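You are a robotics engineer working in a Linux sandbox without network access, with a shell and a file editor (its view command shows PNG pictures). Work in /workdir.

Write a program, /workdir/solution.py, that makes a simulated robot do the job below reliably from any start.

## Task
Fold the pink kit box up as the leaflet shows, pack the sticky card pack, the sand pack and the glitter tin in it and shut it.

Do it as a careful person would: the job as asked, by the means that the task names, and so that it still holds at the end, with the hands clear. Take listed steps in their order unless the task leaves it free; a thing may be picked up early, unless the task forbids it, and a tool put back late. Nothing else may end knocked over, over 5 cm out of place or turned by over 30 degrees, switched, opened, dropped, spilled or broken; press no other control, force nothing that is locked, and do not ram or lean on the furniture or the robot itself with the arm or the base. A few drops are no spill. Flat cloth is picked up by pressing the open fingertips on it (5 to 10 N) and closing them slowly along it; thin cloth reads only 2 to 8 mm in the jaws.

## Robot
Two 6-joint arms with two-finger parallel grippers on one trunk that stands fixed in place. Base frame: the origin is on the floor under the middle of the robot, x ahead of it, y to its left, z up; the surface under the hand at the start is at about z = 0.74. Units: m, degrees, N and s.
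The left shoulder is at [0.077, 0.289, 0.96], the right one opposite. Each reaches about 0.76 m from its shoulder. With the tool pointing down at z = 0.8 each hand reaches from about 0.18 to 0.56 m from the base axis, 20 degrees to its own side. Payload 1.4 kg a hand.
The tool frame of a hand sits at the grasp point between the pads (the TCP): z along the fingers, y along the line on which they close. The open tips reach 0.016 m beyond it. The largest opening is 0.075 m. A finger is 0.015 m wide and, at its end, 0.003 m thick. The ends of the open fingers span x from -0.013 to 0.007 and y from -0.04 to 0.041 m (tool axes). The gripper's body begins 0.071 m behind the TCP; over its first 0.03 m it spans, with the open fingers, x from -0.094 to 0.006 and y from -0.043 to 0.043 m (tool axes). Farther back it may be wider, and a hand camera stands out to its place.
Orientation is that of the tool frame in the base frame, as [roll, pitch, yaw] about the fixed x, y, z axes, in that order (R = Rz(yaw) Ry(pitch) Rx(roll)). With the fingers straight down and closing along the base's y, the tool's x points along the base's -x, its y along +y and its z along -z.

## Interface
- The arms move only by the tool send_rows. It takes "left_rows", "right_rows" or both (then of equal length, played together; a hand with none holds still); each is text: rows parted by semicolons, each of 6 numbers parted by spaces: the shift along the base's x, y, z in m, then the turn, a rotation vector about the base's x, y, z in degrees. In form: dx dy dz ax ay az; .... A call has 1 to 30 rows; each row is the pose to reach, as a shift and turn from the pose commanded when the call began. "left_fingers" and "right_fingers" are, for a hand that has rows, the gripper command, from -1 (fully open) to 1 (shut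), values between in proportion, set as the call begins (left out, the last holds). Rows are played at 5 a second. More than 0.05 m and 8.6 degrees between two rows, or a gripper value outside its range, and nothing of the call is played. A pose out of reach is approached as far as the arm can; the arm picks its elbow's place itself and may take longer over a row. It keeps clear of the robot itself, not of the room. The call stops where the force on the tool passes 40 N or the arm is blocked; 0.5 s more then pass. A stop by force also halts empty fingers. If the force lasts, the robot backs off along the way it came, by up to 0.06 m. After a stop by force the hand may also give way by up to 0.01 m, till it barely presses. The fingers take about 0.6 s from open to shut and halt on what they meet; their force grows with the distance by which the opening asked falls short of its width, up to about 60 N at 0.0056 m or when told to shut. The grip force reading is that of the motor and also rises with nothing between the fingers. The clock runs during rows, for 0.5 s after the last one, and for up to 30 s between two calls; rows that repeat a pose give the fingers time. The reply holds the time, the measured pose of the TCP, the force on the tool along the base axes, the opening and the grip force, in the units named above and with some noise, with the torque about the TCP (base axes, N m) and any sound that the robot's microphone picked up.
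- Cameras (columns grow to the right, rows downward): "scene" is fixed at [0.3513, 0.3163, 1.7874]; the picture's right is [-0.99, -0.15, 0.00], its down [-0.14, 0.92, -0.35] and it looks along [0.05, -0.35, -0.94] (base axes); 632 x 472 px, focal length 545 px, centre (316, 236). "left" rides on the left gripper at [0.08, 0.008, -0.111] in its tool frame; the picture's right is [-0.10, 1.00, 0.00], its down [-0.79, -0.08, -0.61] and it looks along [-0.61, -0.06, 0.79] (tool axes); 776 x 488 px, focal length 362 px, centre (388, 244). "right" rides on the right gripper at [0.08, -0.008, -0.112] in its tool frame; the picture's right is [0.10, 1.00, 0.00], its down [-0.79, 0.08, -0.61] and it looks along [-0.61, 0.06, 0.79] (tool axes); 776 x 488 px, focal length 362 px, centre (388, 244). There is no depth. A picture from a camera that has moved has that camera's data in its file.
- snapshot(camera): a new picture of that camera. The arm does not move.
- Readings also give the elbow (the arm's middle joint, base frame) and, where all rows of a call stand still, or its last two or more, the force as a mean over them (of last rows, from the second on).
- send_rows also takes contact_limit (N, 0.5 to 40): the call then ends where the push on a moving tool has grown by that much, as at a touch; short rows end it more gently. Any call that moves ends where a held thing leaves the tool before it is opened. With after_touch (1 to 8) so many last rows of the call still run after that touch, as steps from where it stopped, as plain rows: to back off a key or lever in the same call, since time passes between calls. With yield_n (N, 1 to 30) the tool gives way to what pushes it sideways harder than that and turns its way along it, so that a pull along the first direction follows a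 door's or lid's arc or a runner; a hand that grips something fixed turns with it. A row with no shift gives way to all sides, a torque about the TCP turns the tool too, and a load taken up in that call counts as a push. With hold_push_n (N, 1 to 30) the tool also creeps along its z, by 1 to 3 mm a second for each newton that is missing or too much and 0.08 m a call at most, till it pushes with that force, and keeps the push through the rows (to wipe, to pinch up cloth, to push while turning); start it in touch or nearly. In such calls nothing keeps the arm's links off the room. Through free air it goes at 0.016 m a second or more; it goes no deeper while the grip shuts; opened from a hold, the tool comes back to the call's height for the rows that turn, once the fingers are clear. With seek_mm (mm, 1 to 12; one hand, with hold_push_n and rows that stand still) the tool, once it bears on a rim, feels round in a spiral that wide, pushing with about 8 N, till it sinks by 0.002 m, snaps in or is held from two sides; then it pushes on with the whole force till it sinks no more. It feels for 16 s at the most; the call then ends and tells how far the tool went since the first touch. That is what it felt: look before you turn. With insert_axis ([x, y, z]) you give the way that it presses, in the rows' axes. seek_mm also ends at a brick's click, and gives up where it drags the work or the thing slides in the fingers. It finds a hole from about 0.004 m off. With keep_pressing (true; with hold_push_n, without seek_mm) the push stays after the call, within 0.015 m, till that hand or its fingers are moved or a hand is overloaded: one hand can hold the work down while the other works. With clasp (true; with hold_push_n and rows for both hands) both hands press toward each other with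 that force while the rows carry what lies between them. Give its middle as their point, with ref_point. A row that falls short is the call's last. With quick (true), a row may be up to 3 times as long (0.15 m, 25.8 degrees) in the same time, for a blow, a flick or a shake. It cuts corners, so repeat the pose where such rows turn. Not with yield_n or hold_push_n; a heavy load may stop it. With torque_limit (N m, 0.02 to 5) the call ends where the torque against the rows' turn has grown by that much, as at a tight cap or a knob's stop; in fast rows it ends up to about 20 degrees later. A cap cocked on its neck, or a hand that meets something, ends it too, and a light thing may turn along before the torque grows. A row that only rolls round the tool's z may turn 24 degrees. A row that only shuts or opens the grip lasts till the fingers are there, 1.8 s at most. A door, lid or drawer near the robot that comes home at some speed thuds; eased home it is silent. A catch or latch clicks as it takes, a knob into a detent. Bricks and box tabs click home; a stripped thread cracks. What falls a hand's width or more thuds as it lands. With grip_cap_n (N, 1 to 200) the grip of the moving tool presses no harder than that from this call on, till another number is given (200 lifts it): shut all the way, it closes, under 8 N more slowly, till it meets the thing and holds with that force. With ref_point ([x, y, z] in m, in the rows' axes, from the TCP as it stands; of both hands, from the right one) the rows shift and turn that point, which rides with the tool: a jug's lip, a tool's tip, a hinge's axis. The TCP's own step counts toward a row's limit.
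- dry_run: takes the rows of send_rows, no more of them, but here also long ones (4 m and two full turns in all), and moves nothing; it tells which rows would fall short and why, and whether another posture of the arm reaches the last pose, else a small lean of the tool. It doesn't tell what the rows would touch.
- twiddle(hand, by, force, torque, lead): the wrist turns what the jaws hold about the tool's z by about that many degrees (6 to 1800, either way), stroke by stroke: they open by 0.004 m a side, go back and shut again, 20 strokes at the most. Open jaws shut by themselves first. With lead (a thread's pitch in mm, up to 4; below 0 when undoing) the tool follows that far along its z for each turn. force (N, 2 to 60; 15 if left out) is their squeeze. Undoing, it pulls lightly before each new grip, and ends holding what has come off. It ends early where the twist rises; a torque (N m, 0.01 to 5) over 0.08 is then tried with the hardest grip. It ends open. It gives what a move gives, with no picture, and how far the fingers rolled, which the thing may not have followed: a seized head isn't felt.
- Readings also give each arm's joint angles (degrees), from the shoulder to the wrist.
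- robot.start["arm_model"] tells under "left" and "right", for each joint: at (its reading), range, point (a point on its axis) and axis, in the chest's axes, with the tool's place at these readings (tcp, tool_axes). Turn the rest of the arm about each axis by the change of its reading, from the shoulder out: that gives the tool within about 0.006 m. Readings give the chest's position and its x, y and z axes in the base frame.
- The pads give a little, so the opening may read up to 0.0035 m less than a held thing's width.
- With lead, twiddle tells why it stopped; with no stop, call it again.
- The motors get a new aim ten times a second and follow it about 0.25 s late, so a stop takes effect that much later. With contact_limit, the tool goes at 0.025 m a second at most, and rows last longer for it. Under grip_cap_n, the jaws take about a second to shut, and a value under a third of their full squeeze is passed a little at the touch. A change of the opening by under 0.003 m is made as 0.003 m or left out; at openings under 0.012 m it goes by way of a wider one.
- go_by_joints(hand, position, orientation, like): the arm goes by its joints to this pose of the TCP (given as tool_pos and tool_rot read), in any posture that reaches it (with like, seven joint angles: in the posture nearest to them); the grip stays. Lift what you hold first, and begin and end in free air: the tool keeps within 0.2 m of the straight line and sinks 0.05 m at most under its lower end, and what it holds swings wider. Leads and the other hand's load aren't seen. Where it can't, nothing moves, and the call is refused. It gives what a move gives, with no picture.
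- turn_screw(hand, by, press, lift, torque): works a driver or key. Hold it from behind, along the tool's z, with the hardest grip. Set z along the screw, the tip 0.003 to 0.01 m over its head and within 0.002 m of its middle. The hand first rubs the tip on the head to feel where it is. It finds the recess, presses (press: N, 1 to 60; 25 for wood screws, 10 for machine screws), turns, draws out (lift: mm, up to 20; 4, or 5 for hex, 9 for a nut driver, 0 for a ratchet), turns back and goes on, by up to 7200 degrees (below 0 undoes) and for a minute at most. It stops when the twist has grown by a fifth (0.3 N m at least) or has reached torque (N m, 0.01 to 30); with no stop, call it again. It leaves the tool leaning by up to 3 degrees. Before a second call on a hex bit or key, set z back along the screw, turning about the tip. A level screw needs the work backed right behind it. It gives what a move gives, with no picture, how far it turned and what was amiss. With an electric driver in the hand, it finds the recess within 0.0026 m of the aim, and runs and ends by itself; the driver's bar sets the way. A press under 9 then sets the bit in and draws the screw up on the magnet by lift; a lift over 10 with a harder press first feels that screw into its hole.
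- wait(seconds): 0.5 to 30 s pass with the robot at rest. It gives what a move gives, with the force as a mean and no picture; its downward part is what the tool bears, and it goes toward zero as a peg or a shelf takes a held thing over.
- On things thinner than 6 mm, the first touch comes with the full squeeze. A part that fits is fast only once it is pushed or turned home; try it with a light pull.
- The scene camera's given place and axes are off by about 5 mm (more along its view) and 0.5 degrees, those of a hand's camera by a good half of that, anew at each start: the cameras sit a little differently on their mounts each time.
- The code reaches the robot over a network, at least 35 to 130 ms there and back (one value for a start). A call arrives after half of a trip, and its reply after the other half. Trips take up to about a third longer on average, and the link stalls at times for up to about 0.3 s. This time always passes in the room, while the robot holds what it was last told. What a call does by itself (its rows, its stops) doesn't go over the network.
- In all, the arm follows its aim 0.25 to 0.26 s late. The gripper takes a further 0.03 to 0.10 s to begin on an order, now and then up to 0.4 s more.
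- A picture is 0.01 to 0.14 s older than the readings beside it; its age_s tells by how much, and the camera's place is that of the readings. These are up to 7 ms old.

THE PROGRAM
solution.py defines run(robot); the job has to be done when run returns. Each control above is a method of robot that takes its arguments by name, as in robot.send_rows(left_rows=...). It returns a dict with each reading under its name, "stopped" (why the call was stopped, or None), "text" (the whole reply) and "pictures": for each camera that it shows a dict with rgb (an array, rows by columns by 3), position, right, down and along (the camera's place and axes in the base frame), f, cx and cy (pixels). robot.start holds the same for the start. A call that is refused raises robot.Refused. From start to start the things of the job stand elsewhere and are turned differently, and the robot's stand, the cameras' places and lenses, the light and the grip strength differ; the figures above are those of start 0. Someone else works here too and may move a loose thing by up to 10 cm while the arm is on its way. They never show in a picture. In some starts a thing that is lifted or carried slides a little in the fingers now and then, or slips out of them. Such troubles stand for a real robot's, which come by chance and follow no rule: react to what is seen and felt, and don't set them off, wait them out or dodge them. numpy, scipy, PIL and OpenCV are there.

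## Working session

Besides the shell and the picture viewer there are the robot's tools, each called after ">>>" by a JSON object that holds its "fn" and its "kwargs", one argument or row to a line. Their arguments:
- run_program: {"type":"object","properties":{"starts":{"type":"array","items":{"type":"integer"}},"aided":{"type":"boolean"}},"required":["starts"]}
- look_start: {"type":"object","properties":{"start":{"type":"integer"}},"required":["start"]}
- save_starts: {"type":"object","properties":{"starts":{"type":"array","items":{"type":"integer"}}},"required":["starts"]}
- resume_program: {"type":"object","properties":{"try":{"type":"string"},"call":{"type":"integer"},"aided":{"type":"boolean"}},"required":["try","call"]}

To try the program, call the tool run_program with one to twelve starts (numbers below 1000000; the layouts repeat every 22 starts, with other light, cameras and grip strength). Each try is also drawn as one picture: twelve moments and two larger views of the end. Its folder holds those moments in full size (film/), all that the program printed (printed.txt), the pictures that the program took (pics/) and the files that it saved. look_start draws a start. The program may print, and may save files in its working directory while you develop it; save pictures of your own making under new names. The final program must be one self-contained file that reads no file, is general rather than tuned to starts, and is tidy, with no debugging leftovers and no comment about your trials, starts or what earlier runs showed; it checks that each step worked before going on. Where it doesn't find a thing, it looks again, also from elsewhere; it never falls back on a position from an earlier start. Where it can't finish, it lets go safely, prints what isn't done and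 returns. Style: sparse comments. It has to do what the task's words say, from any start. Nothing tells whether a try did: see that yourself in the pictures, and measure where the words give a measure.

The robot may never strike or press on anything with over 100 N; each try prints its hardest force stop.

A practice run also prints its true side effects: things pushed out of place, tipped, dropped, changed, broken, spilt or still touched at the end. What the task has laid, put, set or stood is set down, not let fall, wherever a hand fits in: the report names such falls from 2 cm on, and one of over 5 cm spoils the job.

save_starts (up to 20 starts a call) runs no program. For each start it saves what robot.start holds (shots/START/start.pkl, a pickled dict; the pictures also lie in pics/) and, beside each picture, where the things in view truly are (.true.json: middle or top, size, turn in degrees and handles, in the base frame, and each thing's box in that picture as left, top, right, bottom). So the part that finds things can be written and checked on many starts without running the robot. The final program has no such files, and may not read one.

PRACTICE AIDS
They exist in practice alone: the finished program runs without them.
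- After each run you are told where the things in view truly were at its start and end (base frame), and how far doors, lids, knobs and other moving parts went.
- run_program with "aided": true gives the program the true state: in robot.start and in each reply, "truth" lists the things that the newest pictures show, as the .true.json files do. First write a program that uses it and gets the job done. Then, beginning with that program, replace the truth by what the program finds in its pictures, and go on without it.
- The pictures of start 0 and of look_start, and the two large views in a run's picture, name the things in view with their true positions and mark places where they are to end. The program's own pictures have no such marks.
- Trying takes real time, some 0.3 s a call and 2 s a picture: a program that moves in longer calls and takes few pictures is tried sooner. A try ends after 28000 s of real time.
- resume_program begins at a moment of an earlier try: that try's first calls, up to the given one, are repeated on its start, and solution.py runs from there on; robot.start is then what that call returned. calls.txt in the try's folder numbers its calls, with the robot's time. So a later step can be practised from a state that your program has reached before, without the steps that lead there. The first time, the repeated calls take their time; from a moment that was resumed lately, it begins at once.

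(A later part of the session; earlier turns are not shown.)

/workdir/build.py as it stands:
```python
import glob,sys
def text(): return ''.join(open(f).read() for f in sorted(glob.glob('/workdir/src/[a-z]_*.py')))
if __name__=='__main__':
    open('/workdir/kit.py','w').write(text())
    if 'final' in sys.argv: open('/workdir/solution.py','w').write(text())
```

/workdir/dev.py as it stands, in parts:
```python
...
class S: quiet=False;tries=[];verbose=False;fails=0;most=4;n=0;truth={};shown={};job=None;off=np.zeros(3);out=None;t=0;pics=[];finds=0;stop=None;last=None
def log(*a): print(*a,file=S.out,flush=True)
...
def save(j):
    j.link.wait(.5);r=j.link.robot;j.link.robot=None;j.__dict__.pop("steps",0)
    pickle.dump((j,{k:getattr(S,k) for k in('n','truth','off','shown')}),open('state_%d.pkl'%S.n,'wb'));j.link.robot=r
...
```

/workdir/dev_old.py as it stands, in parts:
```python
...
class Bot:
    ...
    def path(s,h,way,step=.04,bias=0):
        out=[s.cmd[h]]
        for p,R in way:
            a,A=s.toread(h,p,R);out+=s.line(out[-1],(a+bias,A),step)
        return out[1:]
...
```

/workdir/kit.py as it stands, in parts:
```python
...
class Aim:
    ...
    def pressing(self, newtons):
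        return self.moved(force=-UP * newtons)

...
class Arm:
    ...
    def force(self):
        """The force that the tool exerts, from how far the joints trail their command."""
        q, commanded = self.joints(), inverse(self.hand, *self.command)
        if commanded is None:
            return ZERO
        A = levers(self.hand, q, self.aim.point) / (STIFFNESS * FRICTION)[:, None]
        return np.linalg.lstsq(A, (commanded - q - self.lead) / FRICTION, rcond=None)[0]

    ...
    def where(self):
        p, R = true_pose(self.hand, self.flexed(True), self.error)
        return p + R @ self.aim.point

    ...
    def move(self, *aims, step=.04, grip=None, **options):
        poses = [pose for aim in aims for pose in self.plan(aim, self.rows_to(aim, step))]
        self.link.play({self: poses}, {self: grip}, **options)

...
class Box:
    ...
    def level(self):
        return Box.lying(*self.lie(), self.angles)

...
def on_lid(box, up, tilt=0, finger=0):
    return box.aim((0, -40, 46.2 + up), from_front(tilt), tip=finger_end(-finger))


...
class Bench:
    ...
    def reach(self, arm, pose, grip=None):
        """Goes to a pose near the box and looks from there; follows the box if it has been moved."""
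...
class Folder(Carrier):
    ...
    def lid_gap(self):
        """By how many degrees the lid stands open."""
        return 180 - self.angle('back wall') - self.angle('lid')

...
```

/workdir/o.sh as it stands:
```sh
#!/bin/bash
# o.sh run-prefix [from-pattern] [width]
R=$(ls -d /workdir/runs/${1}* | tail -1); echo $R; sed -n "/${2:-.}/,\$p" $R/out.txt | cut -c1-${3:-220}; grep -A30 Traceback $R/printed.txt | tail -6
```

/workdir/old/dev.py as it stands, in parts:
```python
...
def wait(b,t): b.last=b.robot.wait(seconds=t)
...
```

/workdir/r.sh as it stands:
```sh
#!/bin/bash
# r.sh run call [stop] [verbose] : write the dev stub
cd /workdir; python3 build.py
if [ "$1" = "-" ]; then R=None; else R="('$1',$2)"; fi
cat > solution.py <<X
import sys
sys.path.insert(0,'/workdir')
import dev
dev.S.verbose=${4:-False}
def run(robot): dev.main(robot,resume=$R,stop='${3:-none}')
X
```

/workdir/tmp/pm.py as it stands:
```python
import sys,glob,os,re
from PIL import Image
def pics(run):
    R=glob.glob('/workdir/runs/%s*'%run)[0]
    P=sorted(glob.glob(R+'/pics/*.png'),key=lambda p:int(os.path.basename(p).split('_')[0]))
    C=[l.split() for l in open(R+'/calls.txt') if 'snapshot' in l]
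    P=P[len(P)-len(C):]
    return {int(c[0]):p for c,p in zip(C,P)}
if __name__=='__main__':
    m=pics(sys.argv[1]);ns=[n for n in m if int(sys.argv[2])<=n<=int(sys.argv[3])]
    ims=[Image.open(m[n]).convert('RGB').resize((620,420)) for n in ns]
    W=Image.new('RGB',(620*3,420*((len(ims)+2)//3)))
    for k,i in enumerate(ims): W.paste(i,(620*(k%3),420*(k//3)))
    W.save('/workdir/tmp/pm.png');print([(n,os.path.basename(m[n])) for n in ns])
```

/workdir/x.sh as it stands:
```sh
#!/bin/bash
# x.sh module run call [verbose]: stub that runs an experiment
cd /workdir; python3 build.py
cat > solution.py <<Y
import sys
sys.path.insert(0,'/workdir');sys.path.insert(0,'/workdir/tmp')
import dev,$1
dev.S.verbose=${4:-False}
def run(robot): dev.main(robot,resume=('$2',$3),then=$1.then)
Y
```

```bash
cd /workdir; python3 - <<'E'
import sys;sys.path.insert(0,'tmp')
import pm
from PIL import Image
m=pm.pics('113_start134')
ns=[689,709,731,741]
ims=[Image.open(m[n]).convert('RGB') for n in ns]
W=Image.new('RGB',(776*2,488*2))
for k,i in enumerate(ims): W.paste(i,(776*(k%2),488*(k//2)))
W.save('tmp/pm.png')
E
sed -n 700,742p runs/113_start134/calls.txt | tr '\n' ';'; echo; tail -22 runs/113_start133/calls.txt | tr '\n' ';'
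```

```text
700 1007.3 s send_rows;701 1011.4 s send_rows;702 1011.5 s snapshot;703 1011.7 s snapshot;704 1014.8 s send_rows;705 1018.9 s send_rows;706 1020.0 s send_rows;707 1022.5 s send_rows;708 1024.2 s send_rows;709 1024.3 s snapshot;710 1025.4 s send_rows;711 1027.6 s send_rows;712 1028.4 s send_rows;713 1029.2 s send_rows;714 1030.4 s send_rows;715 1031.5 s send_rows;716 1032.4 s send_rows;717 1033.5 s send_rows;718 1034.5 s send_rows;719 1036.0 s send_rows;720 1037.4 s send_rows;721 1038.8 s send_rows;722 1041.4 s wait;723 1042.7 s send_rows;724 1044.3 s send_rows;725 1048.4 s send_rows;726 1051.9 s send_rows;727 1052.0 s snapshot;728 1052.1 s snapshot;729 1052.2 s snapshot;730 1063.1 s send_rows;731 1063.2 s snapshot;732 1064.1 s send_rows;733 1065.8 s send_rows;734 1068.4 s wait;735 1069.4 s send_rows;736 1071.0 s send_rows;737 1073.6 s wait;738 1075.1 s send_rows;739 1079.3 s send_rows;740 1079.5 s snapshot;741 1079.6 s snapshot;742 1079.7 s snapshot;
729 1031.4 s send_rows;730 1034.0 s wait;731 1035.2 s send_rows;732 1036.8 s send_rows;733 1040.9 s send_rows;734 1044.5 s send_rows;735 1044.7 s snapshot;736 1044.9 s snapshot;737 1045.0 s snapshot;738 1055.9 s send_rows;739 1056.0 s snapshot;740 1057.0 s send_rows;741 1058.6 s send_rows;742 1061.2 s wait;743 1062.2 s send_rows;744 1063.8 s send_rows;745 1066.4 s wait;746 1067.8 s send_rows;747 1072.1 s send_rows;748 1072.2 s snapshot;749 1072.3 s snapshot;750 1072.5 s snapshot;
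```

View /workdir/tmp/pm.png

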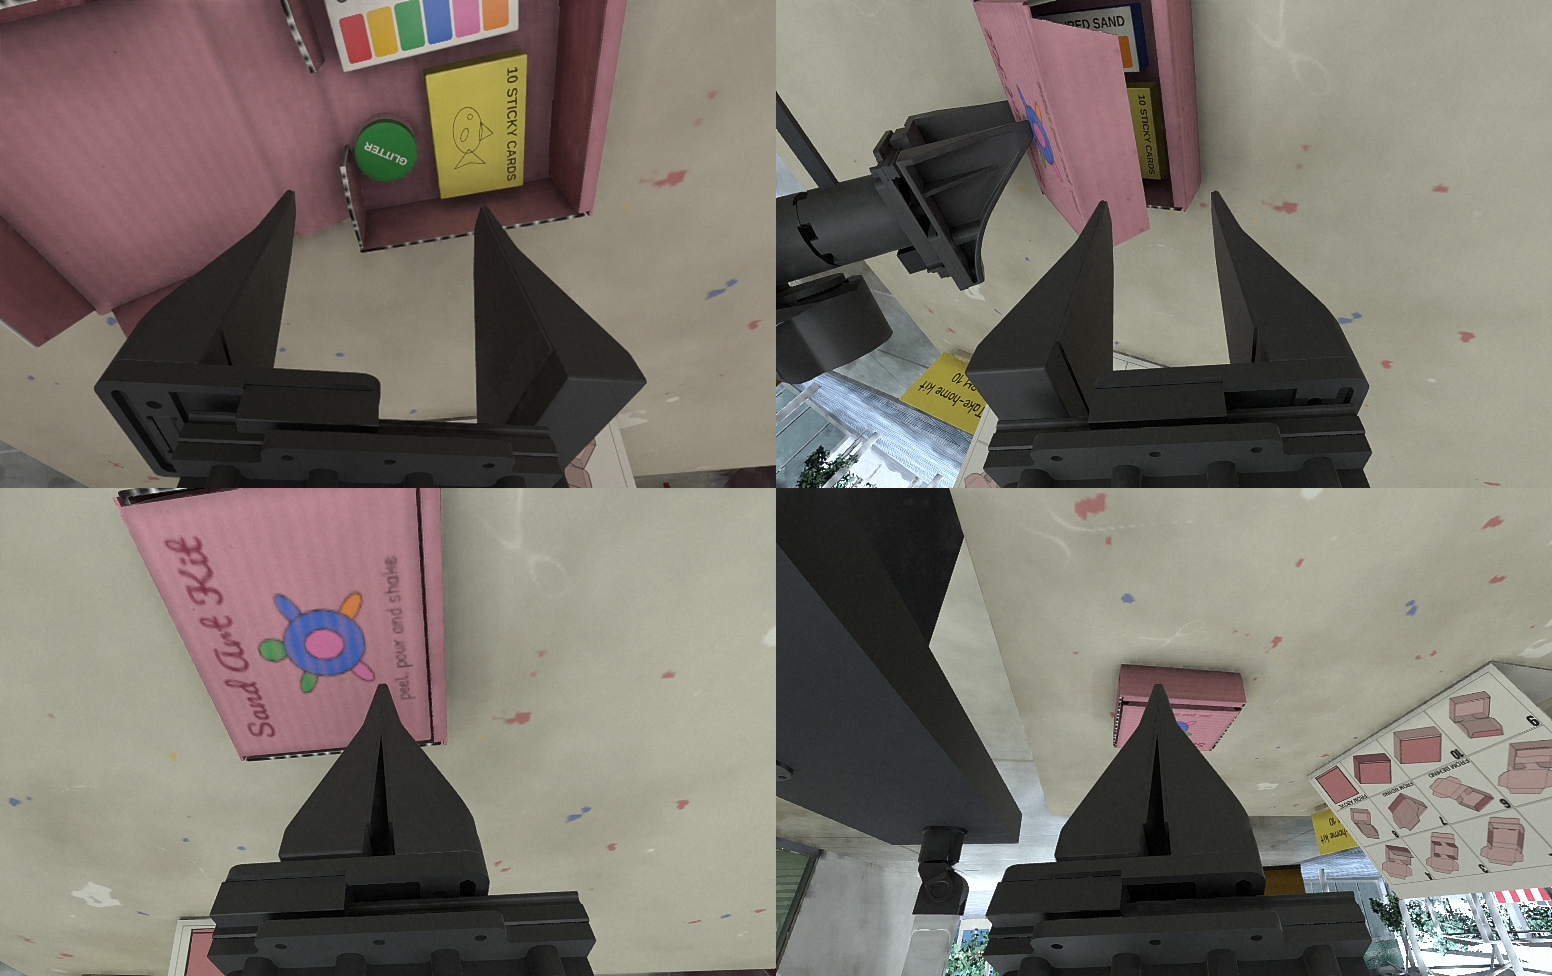

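```bash
cd /workdir; ./r.sh - 0 press_lid
```

```text
(no output)
```

>>> {"fn": "run_program", "kwargs": {
  "starts": [134],
  "aided": true
}}

```text
start 134: the program ran to its end; ended at 1196 s after 835 calls; force stops 0; side effects: none; picture: runs/114_start134/film.png
truly, at the start (base frame, m): pink kit box middle [0.457, 0.055, 0.741], turned -57.0 degrees; sticky card pack middle [0.555, -0.267, 0.748], turned -3.0 degrees; pink kit box inside top [0.458, 0.056, 0.743], turned -57.0 degrees; sand pack middle [0.287, 0.194, 0.749], turned 179.0 degrees; glitter tin middle [0.408, 0.306, 0.749], turned -127.0 degrees; pink kit box left side middle [0.403, 0.139, 0.741], turned to -0.0 degrees (shut 90.0, open 0.0); pink kit box left front ear middle [0.324, 0.088, 0.741], turned to -0.0 degrees (shut 90.0, open 0.0); pink kit box left back ear middle [0.48, 0.188, 0.741], turned to 0.0 degrees (shut 90.0, open 0.0); pink kit box inner wall middle [0.336, -0.022, 0.741], turned to 0.0 degrees (shut 90.0, open 0.0); pink kit box wall top middle [0.358, -0.008, 0.741], turned to -0.0 degrees (shut 90.0, open 0.0); pink kit box front wall middle [0.38, 0.006, 0.741], turned to -0.0 degrees (shut 90.0, open 0.0); pink kit box right front ear middle [0.431, -0.079, 0.741], turned to -0.0 degrees (shut 90.0, open 0.0); pink kit box left lid wing middle [0.561, 0.228, 0.741], turned to 0.0 degrees (shut 90.0, open 0.0); pink kit box back wall middle [0.534, 0.105, 0.741], turned to -0.0 degrees (shut 90.0, open 0.0); pink kit box right side middle [0.511, -0.028, 0.741], turned to -0.0 degrees (shut 90.0, open 0.0); pink kit box lid middle [0.607, 0.152, 0.741], turned to 0.0 degrees (shut 90.0, open 0.0)
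truly, at the end (base frame, m): pink kit box inside top [0.418, -0.005, 0.743], turned 180.0 degrees; pink kit box wall top middle [0.419, 0.062, 0.787], turned to 78.6 degrees (shut 90.0, open 0.0); pink kit box back wall middle [0.418, -0.073, 0.764], turned to 89.9 degrees (shut 90.0, open 0.0); pink kit box front wall middle [0.419, 0.066, 0.764], turned to 89.5 degrees (shut 90.0, open 0.0); pink kit box inner wall middle [0.419, 0.058, 0.766], turned to 100.3 degrees (shut 90.0, open 0.0); pink kit box lid middle [0.418, -0.009, 0.785], turned to 91.2 degrees (shut 90.0, open 0.0); pink kit box right lid wing middle [0.346, -0.006, 0.768], turned to 87.5 degrees (shut 90.0, open 0.0); pink kit box right side middle [0.342, -0.004, 0.764], turned to 89.2 degrees (shut 90.0, open 0.0); pink kit box left side middle [0.495, -0.004, 0.764], turned to 89.2 degrees (shut 90.0, open 0.0)
truly, parts that move: pink kit box left side turns from 90 (shut) to 0 (open) degrees: -0 at the start, -0 to 149.5 on the way, 89.2 at the end; pink kit box left front ear turns from 90 (shut) to 0 (open) degrees: -0 at the start, -31.3 to 159.4 on the way, 89.6 at the end; pink kit box left back ear turns from 90 (shut) to 0 (open) degrees: 0 at the start, -31.9 to 159.6 on the way, 90.5 at the end; pink kit box inner wall turns from 90 (shut) to 0 (open) degrees: 0 at the start, 0 to 107.4 on the way, 100.3 at the end; pink kit box wall top turns from 90 (shut) to 0 (open) degrees: -0 at the start, -0 to 94.9 on the way, 78.6 at the end; pink kit box front wall turns from 90 (shut) to 0 (open) degrees: -0 at the start, -0 to 90.7 on the way, 89.5 at the end; pink kit box right front ear turns from 90 (shut) to 0 (open) degrees: -0 at the start, -30.3 to 157.4 on the way, 89.6 at the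 end; pink kit box left lid wing turns from 90 (shut) to 0 (open) degrees: 0 at the start, 0 to 154.4 on the way, 87.7 at the end
Trouble: the fingertip slid off the blank's edge
Trouble: stopped in row 7 (right hand): the held thing left the tool; the commanded pose is now the measured one
Trouble: the glitter tin has been moved
```

```bash
cd /workdir; tail -32 runs/114_start134/out.txt | cut -c1-200; grep -n -B12 -A3 '!!!' runs/114_start134/out.txt | cut -c1-200 | head -60
cat > tmp/elid.py <<'E'
from dev import *
def rep(j,tag):
    j.link.robot.snapshot(camera='scene');t=S.truth
    log('  ',tag,'bw %.1f lid %.1f sum %.1f'%(t['back wall']['now'],t['lid']['now'],t['back wall']['now']+t['lid']['now']),'z %.1f'%((j.left.where()[2]-on_lid(j.box,0).p[2])*1000),'F',j.left.force())
def then(j):
    S.quiet=True
    rep(j,'start');arm=j.left
    j.reach(arm,lambda:on_lid(j.box,55),0);log('gap',j.lid_gap())
    arm.move(on_lid(j.box,20));level=on_lid(j.box,0)
    for push in (4,7,10,13,16):
        arm.move(*[level.pressing(push)]*2,step=.005);rep(j,'push %d'%push)
        j.link.wait(2);rep(j,'waited')
        arm.move(on_lid(j.box,20),step=.015);rep(j,'up')
        j.link.wait(5);rep(j,'5s')
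    for k in range(3): j.link.wait(30);rep(j,'30s')
E
ls runs/114_start134 | grep state | sort -t_ -k2 -n | tail -2
```

```text
=== #756 pack  t=1075 real=1413 [414 -21 179]
#760 spot gt left [472 432 0 740] err [-1 -3] -53 
#763 spot gt left [472 434 0 740] err [-1 -1] -53 
#771 transfer:2197>pack L e[-3 0 1] F[2 0 2] g36.0 gt=[448 -62 808 -127 1]
#772 settle:384>follow_box L e[1 -1 -1] F[1 0 1] g36.0 gt=[447 -59 806 -126 0]
#775 look ls 0.94 moved[1 2] 0.1 err[0 4] 0 rbe-93 lf+5  
#778 transfer:2212>pack L e[4 -3 -2] F[1 -2 9] g36.0 gt=[444 -60 762 -127 0]
#781 transfer:2214>pack L e[1 -1 -1] F[1 -1 4] g36.0 gt=[446 -61 754 -127 0]
#787 look slr 0.96 moved[-1 -4] -0.1 err[-1 0] -0 rbe-94  
=== #788 pack  t=1118 real=1462 [414 -19 179]
#792 spot gt right [441 -60 0 742] err [1 2] -54 
#796 look slr 0.96 moved[0 1] -0.4 err[-1 1] -0 rbe-94  
=== #797 shut  t=1131 real=1473 [414 -20 179]
#799 look l 0.97 moved[2 1] 0.1 err[1 2] -0 rbe-94  
#807 look rl 0.72 moved[3 2] 0.4 err[4 3] -0 rbe-94  
#808 stand_lid:1940>shut R e[4 -2 3] F[-2 -3 -2] g0.0 bw=67 l=5
#809 stand_lid:1941>shut R e[-6 0 -1] F[3 -2 -3] g65.9 bw=91 l=41
#810 stand_lid:1943>shut R e[-4 0 -1] F[1 -2 -4] g65.9 l=52
#813 look l 0.97 moved[-6 0] -0.6 err[-2 4] -1 rbe-94  
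#815 shut:1964 L e[1 2 0] F[0 0 3] g42.1 l=64
#818 shut:1968 L e[3 -2 -2] F[-1 2 3] g42.1 R e[2 1 -4] F[-1 0 4] g65.9 l=67 lf=77
#819 shut:1968 L e[3 -1 -2] F[-1 3 1] g42.5 R e[2 1 -4] F[-1 -2 4] g65.9 lf=95
#820 shut:1968 L e[3 1 -3] F[-1 3 3] g42.5 R e[2 2 -4] F[-1 -4 4] g65.9 bw=88 l=70 lf=112
#821 shut:1968 L e[3 0 -4] F[-1 3 7] g42.5 R e[2 2 -4] F[-1 -4 4] g65.9 l=76
#822 shut:1968 L e[3 0 -3] F[-1 2 6] g42.5 R e[2 2 -4] F[-1 -4 4] g65.9 l=81
#823 shut:1968 L e[0 1 -3] F[0 0 0] g42.1 R e[1 0 -3] F[-1 2 4] g65.9 BOX=[419 -11 741 179 0] scp=[449 5 751 -1 0] sp=[379 -15 752 90 0] gt=[446 -53 752 -126 0] l=79 lf=96
#824 shut:1971 L e[-1 5 0] F[0 -1 0] g42.1 BOX=[419 -6 741 180 0] scp=[449 11 751 0 0] sp=[379 -10 752 91 0] gt=[447 -48 752 -125 0] l=83
#825 press_home:1979>shut L e[0 1 0] F[0 -1 -3] g42.1 bw=90 l=90 lf=90
#834 look slr 0.97 moved[0 -13] 1.5 err[-3 0] -0 wt+10 iw-10 8.2s 
=== #835 press_lid  t=1196 real=1578 [415 -4 180]
halted
END t=1196 real=1578 calls=835 iw=100 wt=79 fw=90 lfe=90 rfe=90 ls=89 rs=89 bw=90 lbe=90 rbe=92 llw=88 l=91 lf=89 rlw=88
46-#164 transfer:2212>clear_table L e[0 -2 0] F[-1 1 -3] g36.4 gt=[491 386 758 -127 0]
47-#166 transfer:2214>clear_table L e[-1 0 -1] F[1 -1 3] g36.4 gt=[491 386 750 -127 0]
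48-#172 look slr 0.91 moved[-1 1] 0.0 err[-1 1] -0  
49-=== #173 clear_table  t=241 real=247 [451 56 -57]
50-#177 spot gt left [485 384 0 740] err [-1 -2] -53 
51-#181 look slr 0.91 moved[0 -1] 0.1 err[0 -1] -0  
52-=== #182 fold_sides  t=252 real=257 [450 55 -57]
53-#184 look r 0.99 moved[0 -1] 0.4 err[0 -1] 0  
54-#192 look lr 0.92 moved[0 1] -0.9 err[1 -1] -1  
55-#199 lever:1695>fold_sides L e[-9 -3 2] F[10 1 -11] g74.9
56-#201 lever:1704>fold_sides L e[7 -1 -3] F[5 2 4] g74.9 R e[-2 0 -1] F[-2 -2 -12] g0.0 BOX=[461 50 773 -57 24] fw=2 ls=5 rs=24 bw=7 rlw=2
57-#202 lever:1705>fold_sides BOX=[457 56 744 -57 2] fw=0 ls=1 rs=2 bw=0
58:!!! FAILED  the fingertip slid off the blank's edge fold_sides:1735>lever:1709
59-#208 grip:387>let_go R e[-2 10 8] F[-1 -1 -5] g22.0 q[26 59 70 34 85 57] miss[-0.2 -0.5 -0.1 -1.5 -1.5  0.4] BOX=[455 51 744 -56 2]
60-#209 let_go:1371 R e[-1 3 1] F[-1 1 -6] g22.0 rs=4
61-#214 look slr 0.93 moved[2 -4] 1.3 err[1 -1] -0  
--
215-#607 pin:1913>fold_flap L e[2 4 0] F[0 2 -19] g10.1 fw=90
216-#610 look rl 0.91 moved[0 3] -0.0 err[0 2] 0  
217-#615 grip:387>pinch R e[-3 2 -1] F[-1 -3 -2] g2.2 l=1
218-#616 bend:1888>fold_flap R e[-2 -4 -4] F[1 1 2] g2.2 bw=18 lf=122
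219-#618 bend:1890>fold_flap R e[-1 2 1] F[0 -1 -1] g2.2 BOX=[422 -19 742 179 0] lf=72
220-#620 grip:387>release R e[-1 2 0] F[1 -1 1] g24.1 lf=69
221-#622 fold_flap:1922 L e[-4 1 -2] F[2 -1 1] g9.4 bw=23
222-#627 look slr 0.96 moved[-2 1] -0.2 err[-2 1] -0  
223-=== #628 pack  t=919 real=1245 [417 -20 179]
224-#632 spot scp right [373 -454 -2 740] err [1 1] 0 
225-#636 spot scp right [374 -454 -2 740] err [2 1] 0 
226-#644 transfer:2197>pack R e[97 418 -64] F[-30 -266 835] g28.1 q[-10 28 116 26 88 -7] miss[-45.8 -28.4  59.3 -33.   -8.3 -44.5] scp=[383 -430 748 -2 0] STOP row 7 (right hand): the held thing left 
227:!!! FAILED  stopped in row 7 (right hand): the held thing left the tool; the commanded pose is now the measured one pack:2287>transfer:2197>move:372>play:452
228-#653 look slr 0.96 moved[0 -1] 0.3 err[-1 0] 0  
229-=== #654 pack  t=950 real=1267 [417 -19 179]
230-#662 spot scp right [378 -429 -2 740] err [1 1] 0 
--
251-#727 transfer:2214>pack L e[1 0 -1] F[0 0 9] g39.2 sp=[380 -23 752 89 0]
252-#728 grip:387>transfer L e[0 -1 -2] F[1 0 7] g47.5 BOX=[419 -19 741 179 0] scp=[449 -3 751 -1 0]
253-#733 look slr 0.93 moved[2 0] -0.6 err[-1 1] -0 rbe-95  
254-=== #734 pack  t=1046 real=1381 [414 -20 179]
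255-#735 go:1292>peer L e[2 -4 -5] F[-1 2 30] g74.9
256-#736 settle:384>peer L e[2 -3 -4] F[-1 1 21] g74.9
257-#738 spot sp left [372 -25 90 742] err [-1 -3] 1 
258-#742 look slr 0.97 moved[1 0] 0.1 err[0 1] 0 rbe-94  
259-=== #743 pack  t=1058 real=1393 [413 -20 179]
260-#747 spot gt left [484 384 0 740] err [-2 -2] -53 
261-#748 go:1292>pick_up L e[3 -1 -1] F[-1 1 -1] g60.8 gt=[479 435 749 -127 0]
262-#751 spot gt left [472 434 0 740] err [-1 -1] -53 
263:!!! FAILED  the glitter tin has been moved pack:2287>transfer:2194>pick_up:2162
264-#755 look slr 0.97 moved[-1 1] -0.2 err[-1 2] -0 rbe-93  
265-=== #756 pack  t=1075 real=1413 [414 -21 179]
266-#760 spot gt left [472 432 0 740] err [-1 -3] -53 
state_797.pkl
state_835.pkl
```

```bash
cd /workdir; ./x.sh elid 114_start134 835
```

```text
(no output)
```

>>> {"fn": "resume_program", "kwargs": {
  "try": "114_start134",
  "call": 835,
  "aided": true
}}

```text
start 134: the program ran to its end; ended at 1351 s after 50 calls; force stops 0; side effects: none; picture: runs/115_start134/film.png
truly, at the start (base frame, m): pink kit box middle [0.457, 0.055, 0.741], turned -57.0 degrees; sticky card pack middle [0.555, -0.267, 0.748], turned -3.0 degrees; pink kit box inside top [0.458, 0.056, 0.743], turned -57.0 degrees; sand pack middle [0.287, 0.194, 0.749], turned 179.0 degrees; glitter tin middle [0.408, 0.306, 0.749], turned -127.0 degrees; pink kit box left side middle [0.403, 0.139, 0.741], turned to -0.0 degrees (shut 90.0, open 0.0); pink kit box left front ear middle [0.324, 0.088, 0.741], turned to -0.0 degrees (shut 90.0, open 0.0); pink kit box left back ear middle [0.48, 0.188, 0.741], turned to 0.0 degrees (shut 90.0, open 0.0); pink kit box inner wall middle [0.336, -0.022, 0.741], turned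 to 0.0 degrees (shut 90.0, open 0.0); pink kit box wall top middle [0.358, -0.008, 0.741], turned to -0.0 degrees (shut 90.0, open 0.0); pink kit box front wall middle [0.38, 0.006, 0.741], turned to -0.0 degrees (shut 90.0, open 0.0); pink kit box right front ear middle [0.431, -0.079, 0.741], turned to -0.0 degrees (shut 90.0, open 0.0); pink kit box left lid wing middle [0.561, 0.228, 0.741], turned to 0.0 degrees (shut 90.0, open 0.0); pink kit box back wall middle [0.534, 0.105, 0.741], turned to -0.0 degrees (shut 90.0, open 0.0); pink kit box right side middle [0.511, -0.028, 0.741], turned to -0.0 degrees (shut 90.0, open 0.0); pink kit box lid middle [0.607, 0.152, 0.741], turned to 0.0 degrees (shut 90.0, open 0.0)
truly, at the end (base frame, m): pink kit box inside top [0.418, -0.005, 0.743], turned 180.0 degrees; pink kit box wall top middle [0.418, 0.062, 0.787], turned to 78.6 degrees (shut 90.0, open 0.0); pink kit box inner wall middle [0.418, 0.058, 0.766], turned to 100.3 degrees (shut 90.0, open 0.0); pink kit box lid middle [0.418, -0.011, 0.783], turned to 95.6 degrees (shut 90.0, open 0.0); pink kit box lid flap middle [0.418, 0.054, 0.762], turned to 84.1 degrees (shut 90.0, open 0.0); pink kit box front wall middle [0.418, 0.066, 0.764], turned to 89.5 degrees (shut 90.0, open 0.0); pink kit box left lid wing middle [0.491, -0.009, 0.766], turned to 87.6 degrees (shut 90.0, open 0.0); pink kit box left side middle [0.495, -0.004, 0.764], turned to 89.7 degrees (shut 90.0, open 0.0); pink kit box right lid wing middle [0.346, -0.009, 0.766], turned to 87.6 degrees (shut 90.0, open 0.0); pink kit box right side middle [0.342, -0.004, 0.764], turned to 89.7 degrees (shut 90.0, open 0.0); pink kit box back wall middle [0.418, -0.074, 0.764], turned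 to 87.4 degrees (shut 90.0, open 0.0); pink kit box right back ear middle [0.367, -0.07, 0.764], turned to 89.4 degrees (shut 90.0, open 0.0)
truly, parts that move: pink kit box left side turns from 90 (shut) to 0 (open) degrees: -0 at the start, -0 to 149.5 on the way, 89.7 at the end; pink kit box left front ear turns from 90 (shut) to 0 (open) degrees: -0 at the start, -31.3 to 159.4 on the way, 89.6 at the end; pink kit box left back ear turns from 90 (shut) to 0 (open) degrees: 0 at the start, -31.9 to 159.6 on the way, 90.5 at the end; pink kit box inner wall turns from 90 (shut) to 0 (open) degrees: 0 at the start, 0 to 107.4 on the way, 100.3 at the end; pink kit box wall top turns from 90 (shut) to 0 (open) degrees: -0 at the start, -0 to 94.9 on the way, 78.6 at the end; pink kit box front wall turns from 90 (shut) to 0 (open) degrees: -0 at the start, -0 to 90.7 on the way, 89.5 at the end; pink kit box right front ear turns from 90 (shut) to 0 (open) degrees: -0 at the start, -30.3 to 157.4 on the way, 89.6 at the end; pink kit box left lid wing turns from 90 (shut) to 0 (open) degrees: 0 at the start, 0 to 154.4 on the way, 87.6 at the end
```

```bash
cd /workdir; ./o.sh 115 . 200; python3 build.py final
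```

```text
/workdir/runs/115_start134
   start bw 89.9 lid 91.2 sum 181.1 z 162.0 F [-0.3  0.8  5.8]
#838 look l 0.91 moved[4 1] 0.2 err[1 0] -0 wt+10 lf-18 iw-10  
gap 0.5549835545928232
   push 4 bw 89.9 lid 91.2 sum 181.1 z -3.3 F [-0.3 -0.1  1.1]
   waited bw 89.9 lid 91.4 sum 181.3 z -4.0 F [-0.1  0.2  1.7]
   up bw 89.9 lid 91.3 sum 181.2 z 17.6 F [-0.1  0.4  4.4]
   5s bw 89.9 lid 91.3 sum 181.2 z 18.9 F [0.1 0.1 2.4]
   push 7 bw 89.9 lid 94.0 sum 183.9 z -4.7 F [ 0.8 -0.2  4.7]
   waited bw 89.9 lid 94.2 sum 184.1 z -4.6 F [ 0.7 -0.2  2.4]
   up bw 89.9 lid 94.2 sum 184.1 z 17.6 F [-0.   0.3  4.6]
   5s bw 89.9 lid 94.2 sum 184.1 z 19.4 F [ 0.3 -0.2  3.1]
   push 10 bw 89.9 lid 95.0 sum 184.9 z -6.8 F [ 0.2  0.2 -4.2]
   waited bw 89.9 lid 95.0 sum 184.9 z -6.9 F [ 0.2  0.1 -4. ]
   up bw 89.9 lid 94.9 sum 184.8 z 18.5 F [-0.  -0.3  4.6]
   5s bw 89.9 lid 94.9 sum 184.8 z 20.1 F [ 0.3 -0.4  2.3]
   push 13 bw 89.9 lid 95.5 sum 185.4 z -7.4 F [ 0.4 -0.  -6.1]
   waited bw 89.9 lid 95.6 sum 185.5 z -7.3 F [ 0.3 -0.  -6.5]
   up bw 89.9 lid 95.5 sum 185.4 z 19.1 F [-0.6  0.2 -5.7]
   5s bw 89.9 lid 95.5 sum 185.4 z 20.6 F [ -0.8  -0.2 -10.5]
   push 16 bw 89.9 lid 95.6 sum 185.5 z -8.6 F [1.5 0.1 0.4]
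   waited bw 89.9 lid 95.6 sum 185.5 z -8.6 F [1.5 0.1 0.4]
   up bw 89.9 lid 95.6 sum 185.5 z 18.6 F [-0.6 -0.9  1.2]
   5s bw 89.9 lid 95.6 sum 185.5 z 20.2 F [-0.5 -1.  -0.8]
   30s bw 89.9 lid 95.6 sum 185.5 z 22.1 F [-0.7 -1.1 -3.7]
   30s bw 89.9 lid 95.6 sum 185.5 z 22.6 F [-0.8 -1.2 -3.9]
   30s bw 89.9 lid 95.6 sum 185.5 z 22.8 F [-0.7 -1.2 -4.6]
LEFT None
END t=1351 real=88 calls=885 iw=100 wt=79 fw=90 lfe=90 rfe=90 ls=90 rs=90 bw=90 lbe=90 rbe=92 llw=88 l=96 lf=84 rlw=88
```

```bash
cd /workdir; cat src/b_box.py src/c_eye.py; awk 'length>130 {print FILENAME": "FNR": "length}' src/*.py
```

```text
# The blank, in mm: x across, y from the front wall to the lid, z from the middle of the card.
CARD = 2.4
BLANK_MIDDLE = np.array([0, 56., 0])
NAME, END = {-1: 'left ', 1: 'right '}, {-1: 'front ', 1: 'back '}


def mirrored(half):
    return half + [(-x, y) for x, y in half[::-1]]


def blank():
    """For each panel: its parent, a point on its crease, the way that it extends, and its outline."""
    panels = {
        'base': (None, (0, 0), (0, 1), mirrored([(76.5, -69), (76.5, 69)])),
        'front wall': ('base', (0, -69), (0, -1), mirrored([(77.5, -114), (77.5, -69)])),
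        'wall top': ('front wall', (0, -114), (0, -1), mirrored([(73.5, -121), (73.5, -114)])),
        'inner wall': ('wall top', (0, -121), (0, -1),
                       mirrored([(22, -163.4), (25, -166.4), (57, -166.4), (60, -163.4), (70.6, -163.4), (73.5, -121)])),
        'back wall': ('base', (0, 69), (0, 1), mirrored([(76.5, 69), (76.5, 114)])),
        'lid': ('back wall', (0, 114), (0, 1), mirrored([(72.2, 114), (72.2, 242)])),
        'lid flap': ('lid', (0, 242), (0, 1), mirrored([(66.8, 242), (55.4, 277.8)]))}
    for s, name in NAME.items():
        for panel, parent, crease, way, outline in (
                ('side', 'base', (76.5, 0), (1, 0), [(76.5, -66), (121.1, -66), (121.1, 66), (76.5, 66)]),
                ('front ear', name + 'side', (100, -66), (0, -1),
                 [(79.5, -66), (79.5, -124.1), (109.2, -124.1), (119.3, -103.8), (119.3, -66)]),
                ('back ear', name + 'side', (100, 66), (0, 1),
                 [(119.3, 66), (119.3, 97.8), (109.2, 117.6), (79.5, 117.6), (79.5, 66)]),
                ('lid wing', 'lid', (72.2, 178), (1, 0),
                 [(72.2, 119), (78, 120.6), (85.8, 125.3), (93.8, 134.1), (101.7, 146.2), (108.7, 160.3),
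                  (108.7, 220.3), (72.2, 234.5)])):
            panels[name + panel] = (parent, (s * crease[0], crease[1]), (s * way[0], way[1]),
                                    [(s * x, y) for x, y in outline[::s]])
    return {name: (parent, np.r_[crease, 0.], np.r_[way, 0.], np.c_[outline, np.zeros(len(outline))])
            for name, (parent, crease, way, outline) in panels.items()}


PANELS = blank()
INDEX = {name: k for k, name in enumerate(PANELS)}
CREASES = list(PANELS)[1:]


def lineage(panel):
    return [] if panel is None else lineage(PANELS[panel][0]) + [panel]


def bounds():
    """Each panel's convex hull, as lines."""
    lines = np.tile([0, 0, -1e3], (len(PANELS), 10, 1))
    for k, (_, _, _, outline) in enumerate(PANELS.values()):
        corners = cv2.convexHull(outline[:, :2].astype('f4'))[:, 0]
        out = unit((np.roll(corners, -1, 0) - corners)[:, ::-1] * [1, -1])
        lines[k, :len(out)] = np.c_[out, -dot(out, corners)]
    return lines


def rim_points():
    """Points along the panels' rims: the panel, the point, the way out, and whether the card is cut there."""
    rows = []
    for name, (_, _, _, outline) in PANELS.items():
        creases = [panel[1:3] for other, panel in PANELS.items() if panel[0] and name in (other, panel[0])]
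        for a, b in zip(outline, np.roll(outline, -1, 0)):
            number = int((norm(b - a) - 2) / 5)
            for p in a + (b - a) * (np.arange(number)[:, None] + .5) / max(number, 1):
                cut = all(abs(dot(p - crease, way)) > .1 for crease, way in creases)
                rows.append((INDEX[name], p / 1000, np.cross(unit(b - a), UP), cut))
    return [np.array(column) for column in zip(*rows)]


BOUNDS = bounds()
RIM_PANEL, RIM_POINT, RIM_OUT, RIM_CUT = rim_points()
MOVES = np.array([[crease in lineage(panel) for crease in CREASES] for panel in PANELS])


class Box:
    """The pose of the box and the angles of its creases."""

    def __init__(self, centre, R, angles=None):
        self.centre, self.R = np.array(centre, float), R
        self.angles = dict(dict.fromkeys(CREASES, 0.), **(angles or {}))

    @staticmethod
    def lying(x, y, yaw, angles=None):
        return Box([x, y, TABLE + CARD / 2000], rot_z(yaw), angles)

    def yaw(self):
        return atan2(self.R[1, 0], self.R[0, 0])

    def lie(self):
        return (*self.centre[:2], self.yaw())

    def level(self):
        return Box.lying(*self.lie(), self.angles)

    def bent(self, angles):
        return Box(self.centre, self.R, dict(self.angles, **angles))

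    def tipped(self, panel, angle):
        """The box turned up about the crease of a panel that stays where it is."""
        crease, way = PANELS[panel][1:3]
        R = self.R @ turn(np.cross(UP, way) * angle)
        return Box(self.centre + (self.R - R) @ crease / 1000, R, self.angles).bent({panel: self.angles[panel] + angle})

    def folded(self, panel, p, R):
        crease, way = PANELS[panel][1:3]
        axes = R @ turn(np.array([way[1], -way[0], 0]) * self.angles[panel])
        return p + (R - axes) @ crease / 1000, axes

    def place(self, panel):
        return (self.centre, self.R) if panel == 'base' else self.folded(panel, *self.place(PANELS[panel][0]))

    def places(self):
        places = {'base': (self.centre, self.R)}
        for panel in CREASES:
            places[panel] = self.folded(panel, *places[PANELS[panel][0]])
        return [np.array(column) for column in zip(*places.values())]

    def at(self, point, panel='base'):
        p, R = self.place(panel)
        return p + np.asarray(point, float) @ R.T / 1000

    def local(self, p):
        return (p - self.centre) @ self.R * 1000

    def outlines(self):
        return [p + panel[3] @ R.T / 1000 for p, R, panel in zip(*self.places(), PANELS.values())]

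    def aim(self, point, axes, panel='base', force=ZERO, tip=TIP):
        return Aim(self.at(point, panel), self.place(panel)[1] @ axes, self.R @ np.array(force, float), tip)

    def distance(self, points):
        p, R = self.places()
        local = (points - p[:, None]) @ R * 1000
        beside = np.max(local[..., :2] @ BOUNDS[..., :2].transpose(0, 2, 1) + BOUNDS[:, None, :, 2], -1)
        return np.min(np.hypot(beside.clip(0), local[..., 2]), 0) / 1000

    def hit(self, origin, rays):
        """How far along each ray it meets each panel."""
        p, R = self.places()
        start, way = (origin - p)[:, None] @ R, rays @ R
        t = -start[..., 2] / (way[..., 2] + 1e-12)
        at = (start + t[..., None] * way)[..., :2] * 1000
        inside = np.max(at @ BOUNDS[..., :2].transpose(0, 2, 1) + BOUNDS[:, None, :, 2], -1) < 0
        return np.where(inside & (t > 0), t, np.inf)


PINK = .112
# The items: length, width, height, the height of their coloured side, and their print as colour patches.
SAND, CARDS, TIN = 'sand pack', 'sticky card pack', 'glitter tin'
ITEMS = {
    SAND: ((88, 40, 18), 18, (-.17, .3), [(0, 0, 88, 40, (0, .03))] + [
        (x, -7, 11.5, 20, tint) for x, tint in zip(np.linspace(-34, 34, 6), (
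            (.36, -.06), (.05, -.3), (-.3, -.1), (-.12, .27), (.14, .08), (.2, -.2)))]),
    CARDS: ((76, 52, 16), 16, (0, -.22), [(0, 0, 76, 52, (0, -.22))]),
    TIN: ((37, 37, 19), 5, (-.33, -.17), [(0, 0, 37, 37, (-.33, -.17))])}


class View:
    """A picture with its camera's pose, balanced on the table's colour, and with the robot masked out."""

    def __init__(self, picture, position, axes, robot, balance=None):
        self.f, self.middle = picture['f'], np.array([picture['cx'], picture['cy']]) - .5
        self.position, self.axes = self.given = position, axes
        rgb = cv2.GaussianBlur(np.asarray(picture['rgb'], 'f4'), (0, 0), .6) + 6
        self.light = rgb.sum(-1)
        self.free = np.ones(self.light.shape, 'f4')
        for at, depth, r in zip(*self.project(robot), np.tile(RADII, 2)):
            if depth > r and norm(at) < 5000:
                stretch = np.hypot(1, min(norm(at - self.middle) / self.f, 1.3))
                cv2.circle(self.free, tuple(int(v) for v in at), int(self.f * (r + .002) * stretch / depth + 3), 0, -1)
        self.balance = self.table_colour(rgb) if balance is None else balance
        rgb = rgb / self.balance.astype('f4')
        rgb /= rgb.sum(-1, keepdims=True) + .12
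        self.pink = rgb @ np.array([1, -1.6, .6], 'f4') / PINK
        self.tint = rgb @ np.array([[1, -.5], [-1, -.5], [0, 1]], 'f4')

    def table_colour(self, rgb):
        spots = self.project(np.array(list(product(np.linspace(.27, .68, 60), np.linspace(-.4, .4, 90), [TABLE]))))[0]
        colours = self.read(rgb, spots[None])[0][self.read(self.free, spots[None])[0] > .99]
        if len(colours) < 50:
            return np.array([170., 160, 145])
        pink = colours @ [1, -1.6, .6] / colours.sum(1)
        return np.median(colours[pink <= np.percentile(pink, 10) + .04], 0)

    def project(self, points):
        q = (points - self.position) @ self.axes
        return q[..., :2] / np.maximum(q[..., 2:], 1e-3) * self.f + self.middle, q[..., 2]

    def rays(self, pixels):
        return np.c_[(pixels - self.middle) / self.f, np.ones(len(pixels))] @ self.axes.T

    @staticmethod
    def read(image, pixels):
        return cv2.remap(image, pixels.clip(-9, 9999).astype('f4'), None, cv2.INTER_LINEAR)

    def from_above(self, image, centre, half, pitch, z):
        """The image as it lies on a level plane, with rows along y and columns along x."""
        x, y = np.meshgrid(*[centre[k] + np.arange(-int(half[k] / pitch), int(half[k] / pitch) + 1) * pitch for k in (0, 1)])
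        pixels = self.project(np.dstack([x, y, np.full(x.shape, z)]))[0]
        free = self.read(self.free, pixels)
        return self.read(image, pixels) * (free if image.ndim == 2 else free[..., None]), np.dstack([x, y])

    def shadow(self, points, z):
        """Where points are seen on a level plane."""
        return (self.position + (points - self.position) * ((z - self.position[2]) / np.minimum(
            points[:, 2] - self.position[2], -.02))[:, None])[:, :2]


def paint(canvas, points, value):
    corners = np.round((points + canvas.shape[0] // 2) * 16).astype('i4')
    cv2.fillConvexPoly(canvas, cv2.convexHull(corners), value, shift=4)


def best_match(image, grid, templates, method):
    """The best score, place and key among the templates."""
    found = []
    for key, template in templates:
        h = template.shape[0] // 2
        scores = cv2.matchTemplate(cv2.copyMakeBorder(image, h, h, h, h, cv2.BORDER_CONSTANT), template, method)
        k = np.unravel_index(np.argmax(scores), scores.shape)
        found.append((scores[k], grid[k], key))
    return max(found, key=lambda match: match[0])


def search_box(view, box, reach, yaws):
    """Finds the box's pose by its pink shape."""
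    pitch = .003
    image, grid = view.from_above(np.clip(2.5 * view.pink - 1, -1, 1), box.centre, (reach + .3, reach + .3), pitch, TABLE)

    def template(yaw):
        canvas = np.zeros((241, 241), 'f4')
        for outline in Box.lying(*box.centre[:2], yaw, box.angles).outlines():
            paint(canvas, (view.shadow(outline, TABLE) - box.centre[:2]) / pitch, 1)
        return canvas
    _, at, yaw = best_match(image, grid, [(yaw, template(yaw)) for yaw in yaws], cv2.TM_CCORR)
    return Box.lying(*at, yaw, box.angles)


def footprint(name, x, y, yaw):
    length, width, _ = ITEMS[name][0]
    return patch_outline(name, 0, 0, length, width) @ rot_z(yaw).T / 1000 + [x, y, TABLE]


def patch_outline(name, x, y, length, width):
    if name == TIN:
        return np.array([(cos(a), sin(a), 0) for a in range(0, 360, 15)]) * length / 2
    return np.array([(x + a * length / 2, y + b * width / 2, 0) for a, b in ((1, 1), (-1, 1), (-1, -1), (1, -1))])


def match_item(view, name, centre, reach, floor, hidden):
    """Finds an item by its colours, of which this part may be out of view; gives x, y and yaw, or None."""
    (length, width, height), skirt, side_tint, patches = ITEMS[name]
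    z = floor + height / 1000
    tint = view.tint * (view.pink < .5)[..., None] if floor > TABLE and name != SAND else view.tint
    yaws = [0] if name == TIN else np.arange(0, 360 if name == SAND else 180, 10)

    def template(yaw, pitch):
        canvas = np.zeros((2 * int((np.hypot(length, width) / 2000 + .015) / pitch) + 1,) * 2 + (2,), 'f4')
        fine = cv2.resize(canvas, None, fx=3, fy=3)
        top = footprint(name, *centre, yaw) + UP * (z - TABLE)
        paint(fine, (view.shadow(np.vstack([top, top - UP * skirt / 1000]), z) - centre) / pitch * 3, side_tint)
        for *patch, colour in patches:
            paint(fine, (patch_outline(name, *patch) @ rot_z(yaw).T)[:, :2] / 1000 / pitch * 3, colour)
        return cv2.resize(fine, canvas.shape[:2], interpolation=cv2.INTER_AREA)
    for pitch in (.002, .001, .0006):
        image, grid = view.from_above(tint, centre, np.add(reach, (.06, .06)), pitch, z)
        templates = {yaw: template(yaw, pitch) for yaw in yaws}
        _, centre, yaw = best_match(image, grid, templates.items(), cv2.TM_CCORR)
        reach, yaws = .008, [0] if name == TIN else yaw + np.linspace(-1, 1, 9) * pitch * 4000
    model = templates[yaw]
    half = (model.shape[0] // 2 + .5) * pitch
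    inside = norm(model) > .01
    seen, free = [view.from_above(each, centre, (half, half), pitch, z)[0][inside] for each in (tint, view.free)]
    model = model[inside]
    if np.sum(free @ model ** 2) > (1 - hidden) * np.sum(model ** 2):
        model = model * free[:, None]
    strength, likeness = np.sum(seen * model) / np.sum(model ** 2), np.sum(unit(seen.ravel()) * unit(model.ravel()))
    return (*centre, yaw) if strength > .23 and likeness > .7 else None


def search_item(view, name, centre, reach, hidden=0):
    """Looks for an item on the table, then on the card."""
    centre = np.array(centre[:2], float)
    return match_item(view, name, centre, reach, TABLE, hidden) or match_item(view, name, centre, reach, TABLE + CARD / 1000, hidden)


class Rims:
    """The rims of the panels that a view should show, where pink ends or a cut edge crosses it."""

    def __init__(self, box, view, chosen=slice(None)):
        p, R = box.places()
        panel, cut = RIM_PANEL[chosen], RIM_CUT[chosen]
        point = p[panel] + (R[panel] @ RIM_POINT[chosen, :, None])[..., 0]
        out, up = (R[panel] @ RIM_OUT[chosen, :, None])[..., 0], R[panel][..., 2]
        pixel, depth = view.project(point)
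        along, outwards, upwards = (view.project(point + v * .0012)[0] - pixel for v in (np.cross(up, out), out, up))
        normal = unit(along)[:, ::-1] * [1, -1]
        normal *= np.where(dot(outwards, normal) < 0, -1, 1)[:, None]
        half = abs(dot(upwards, normal))
        band = cut & (dot(view.position - point, out) > 0)
        inner = np.where(band, -half, half)
        probes = np.vstack([pixel + normal * s[:, None] for s in (inner.clip(max=0) - 2, half + 2.5, 0 * half)])
        before, beyond, through = np.split(box.hit(view.position, view.rays(probes)), 3, 1)
        before, beyond = np.isfinite(before).any(0), np.isfinite(beyond).any(0)
        through[panel, np.arange(len(panel))] = np.inf
        use = (depth > .04) & (through.min(0) > depth - .002) & (view.read(view.free, pixel[None])[0] > .99)
        use &= (before != beyond) | (before & band & (half > .45))
        use &= norm(along) > .3 * view.f * .0012 / depth.clip(.01)
        thin = before & beyond & (half < 1.2)
        self.view = view
        self.panel, self.point, self.pixel, self.normal = panel[use], point[use], pixel[use], normal[use]
        self.drops, self.rises = before[use, None], beyond[use, None]
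        self.inner, self.outer = np.where(thin, -1.2, inner)[use, None], np.where(thin, 1.2, half)[use, None]
        slope = np.c_[self.normal, -dot(self.normal, self.pixel - view.middle) / view.f]
        self.slope = slope @ view.axes.T * view.f / depth[use, None]

    def response(self, shifts):
        """How much each rim's pattern is seen at each shift across it."""
        if not len(self.pixel):
            return np.zeros((0, len(shifts)))

        def at(image, offset):
            return self.view.read(image, self.pixel[:, None] + self.normal[:, None] * (offset + shifts)[..., None])
        pink, free = self.view.pink, self.view.free
        drop = (at(pink, self.inner - 1.2) - at(pink, self.inner + 1.2)).clip(0, 1)
        rise = (at(pink, self.outer + 1.2) - at(pink, self.outer - 1.2)).clip(0, 1)
        both = np.sqrt(drop * rise) * 1.3
        seen = at(free, self.inner - 1.2) * at(free, self.outer + 1.2) > .99
        return np.where(self.drops & self.rises, both, np.where(self.drops, drop, rise)) * seen

    def offsets(self, reach):
        shifts = np.arange(-np.ceil(reach.max(initial=3)) - 2, reach.max(initial=3) + 2.1, .5)
        response = self.response(shifts)
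        k = np.argmax(response * np.exp(-.5 * (shifts / reach[:, None]) ** 4), 1)
        peak = response[np.arange(len(k)), k]
        weight = (response - .6 * peak[:, None]).clip(0) * (abs(shifts - shifts[k, None]) < 2.3)
        return weight @ shifts / (weight.sum(1) + 1e-9), (peak > .2) & (abs(shifts[k]) < reach * 1.3)

    def matched(self, within=1.5):
        return self.response(np.arange(-within, within + .1, .75)).max(1, initial=0) > .2

    def rates(self, box):
        """Pixels for each mm and degree of the box, of its creases and of the camera."""
        def turning(centre):
            return np.cross(self.point - centre, self.slope) * np.pi / 180
        p, R = box.places()
        creases = [turning(p[k] + R[k] @ crease / 1000) @ R[k] @ np.cross(way, UP)
                   for k, (_, crease, way, _) in enumerate(PANELS.values()) if k]
        return (np.c_[self.slope / 1000, turning(box.centre), np.transpose(creases) * MOVES[self.panel]],
                -np.c_[self.slope / 1000, turning(self.view.position)])


def fit_box(guess, views, box_sd, view_sd, rounds=8):
    """Fits the box and the cameras to the rims in the views; gives the box, the changes and their information."""
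    sd = np.concatenate([box_sd] + list(view_sd))
    for view in views:
        view.position, view.axes = view.given
    x, box, size = np.zeros(len(sd)), guess, len(box_sd)
    for k in range(rounds):
        rows, misses, weights = [], [], []
        for n, view in enumerate(views):
            rims = Rims(box, view)
            J = np.zeros((len(rims.pixel), len(sd)))
            J[:, :size], J[:, size + 6 * n:size + 6 * n + 6] = rims.rates(box)
            reach = np.maximum(np.minimum(2.2 * norm(J * sd), 45) * .62 ** k, 2.5)
            offset, found = rims.offsets(reach)
            rows, misses, weights = rows + [J[found]], misses + [offset[found]], weights + [reach[found]]
        J, miss, scale = np.vstack(rows), np.concatenate(misses), np.maximum(np.concatenate(weights) / 5, .7)
        step = np.zeros(len(sd))
        for loose in (4, 2, 1, 1):
            weight = 1 / (1 + ((miss - J @ step) / scale / loose) ** 2) / (2 * scale) ** 2
            information = J.T @ (J * weight[:, None])
            step = np.linalg.solve(information + np.diag(sd ** -2), J.T @ (weight * miss) - x / sd ** 2)
        x += step
        box = Box(guess.centre + x[:3] / 1000, turn(x[3:6]) @ guess.R,
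                  {name: guess.angles[name] + change for name, change in zip(CREASES, x[6:size])})
        for view, change in zip(views, x[size:].reshape(-1, 6)):
            view.position, view.axes = view.given[0] + change[:3] / 1000, turn(change[3:]) @ view.given[1]
    return box, x, information


def agreement(box, views):
    """For each panel, how many of its rim points the views should show, and how many they do."""
    shown, matched = np.zeros((2, len(PANELS)))
    for view in views:
        rims = Rims(box, view)
        shown += np.bincount(rims.panel, minlength=len(PANELS))
        matched += np.bincount(rims.panel, rims.matched(), len(PANELS))
    return shown, matched


def search_crease(box, views, crease, angles):
    chosen = MOVES[RIM_PANEL, CREASES.index(crease)]

    def score(angle):
        return sum(np.sum(Rims(box.bent({crease: angle}), view, chosen).matched(2.25) - .45) for view in views)
    return box.bent({crease: max(angles, key=score)})


def finger_tips(views, expected):
    """The pixels of the open fingers' tips, which stay dark in all the views."""
    light = np.max([view.light for view in views], 0)
    tips = []
    for u, v in np.round(expected).astype(int):
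        patch = cv2.resize(light[v - 30:v + 45, u - 35:u + 35], None, fx=4, fy=4, interpolation=cv2.INTER_CUBIC)
        dark = patch < (np.percentile(patch, 4) + np.percentile(patch[:140], 40)) / 2
        _, labels, stats, _ = cv2.connectedComponentsWithStats(dark.astype('u1'))
        rows, columns = np.nonzero(labels == 1 + np.argmax(stats[1:, 4]))
        end = rows < rows.min() + 24
        tips.append((np.array([columns[end].mean(), rows[end].mean()]) - 1.5) / 4 + [u - 35, v - 30])
    return np.array(tips)
src/c_eye.py: 140: 133
src/g_fold.py: 72: 137
src/g_fold.py: 76: 131
src/g_fold.py: 113: 131
src/g_fold.py: 130: 133
src/g_fold.py: 161: 133
src/g_fold.py: 241: 131
src/g_fold.py: 267: 135
src/g_fold.py: 534: 138
src/g_fold.py: 555: 131
src/h_pack.py: 131: 131
```

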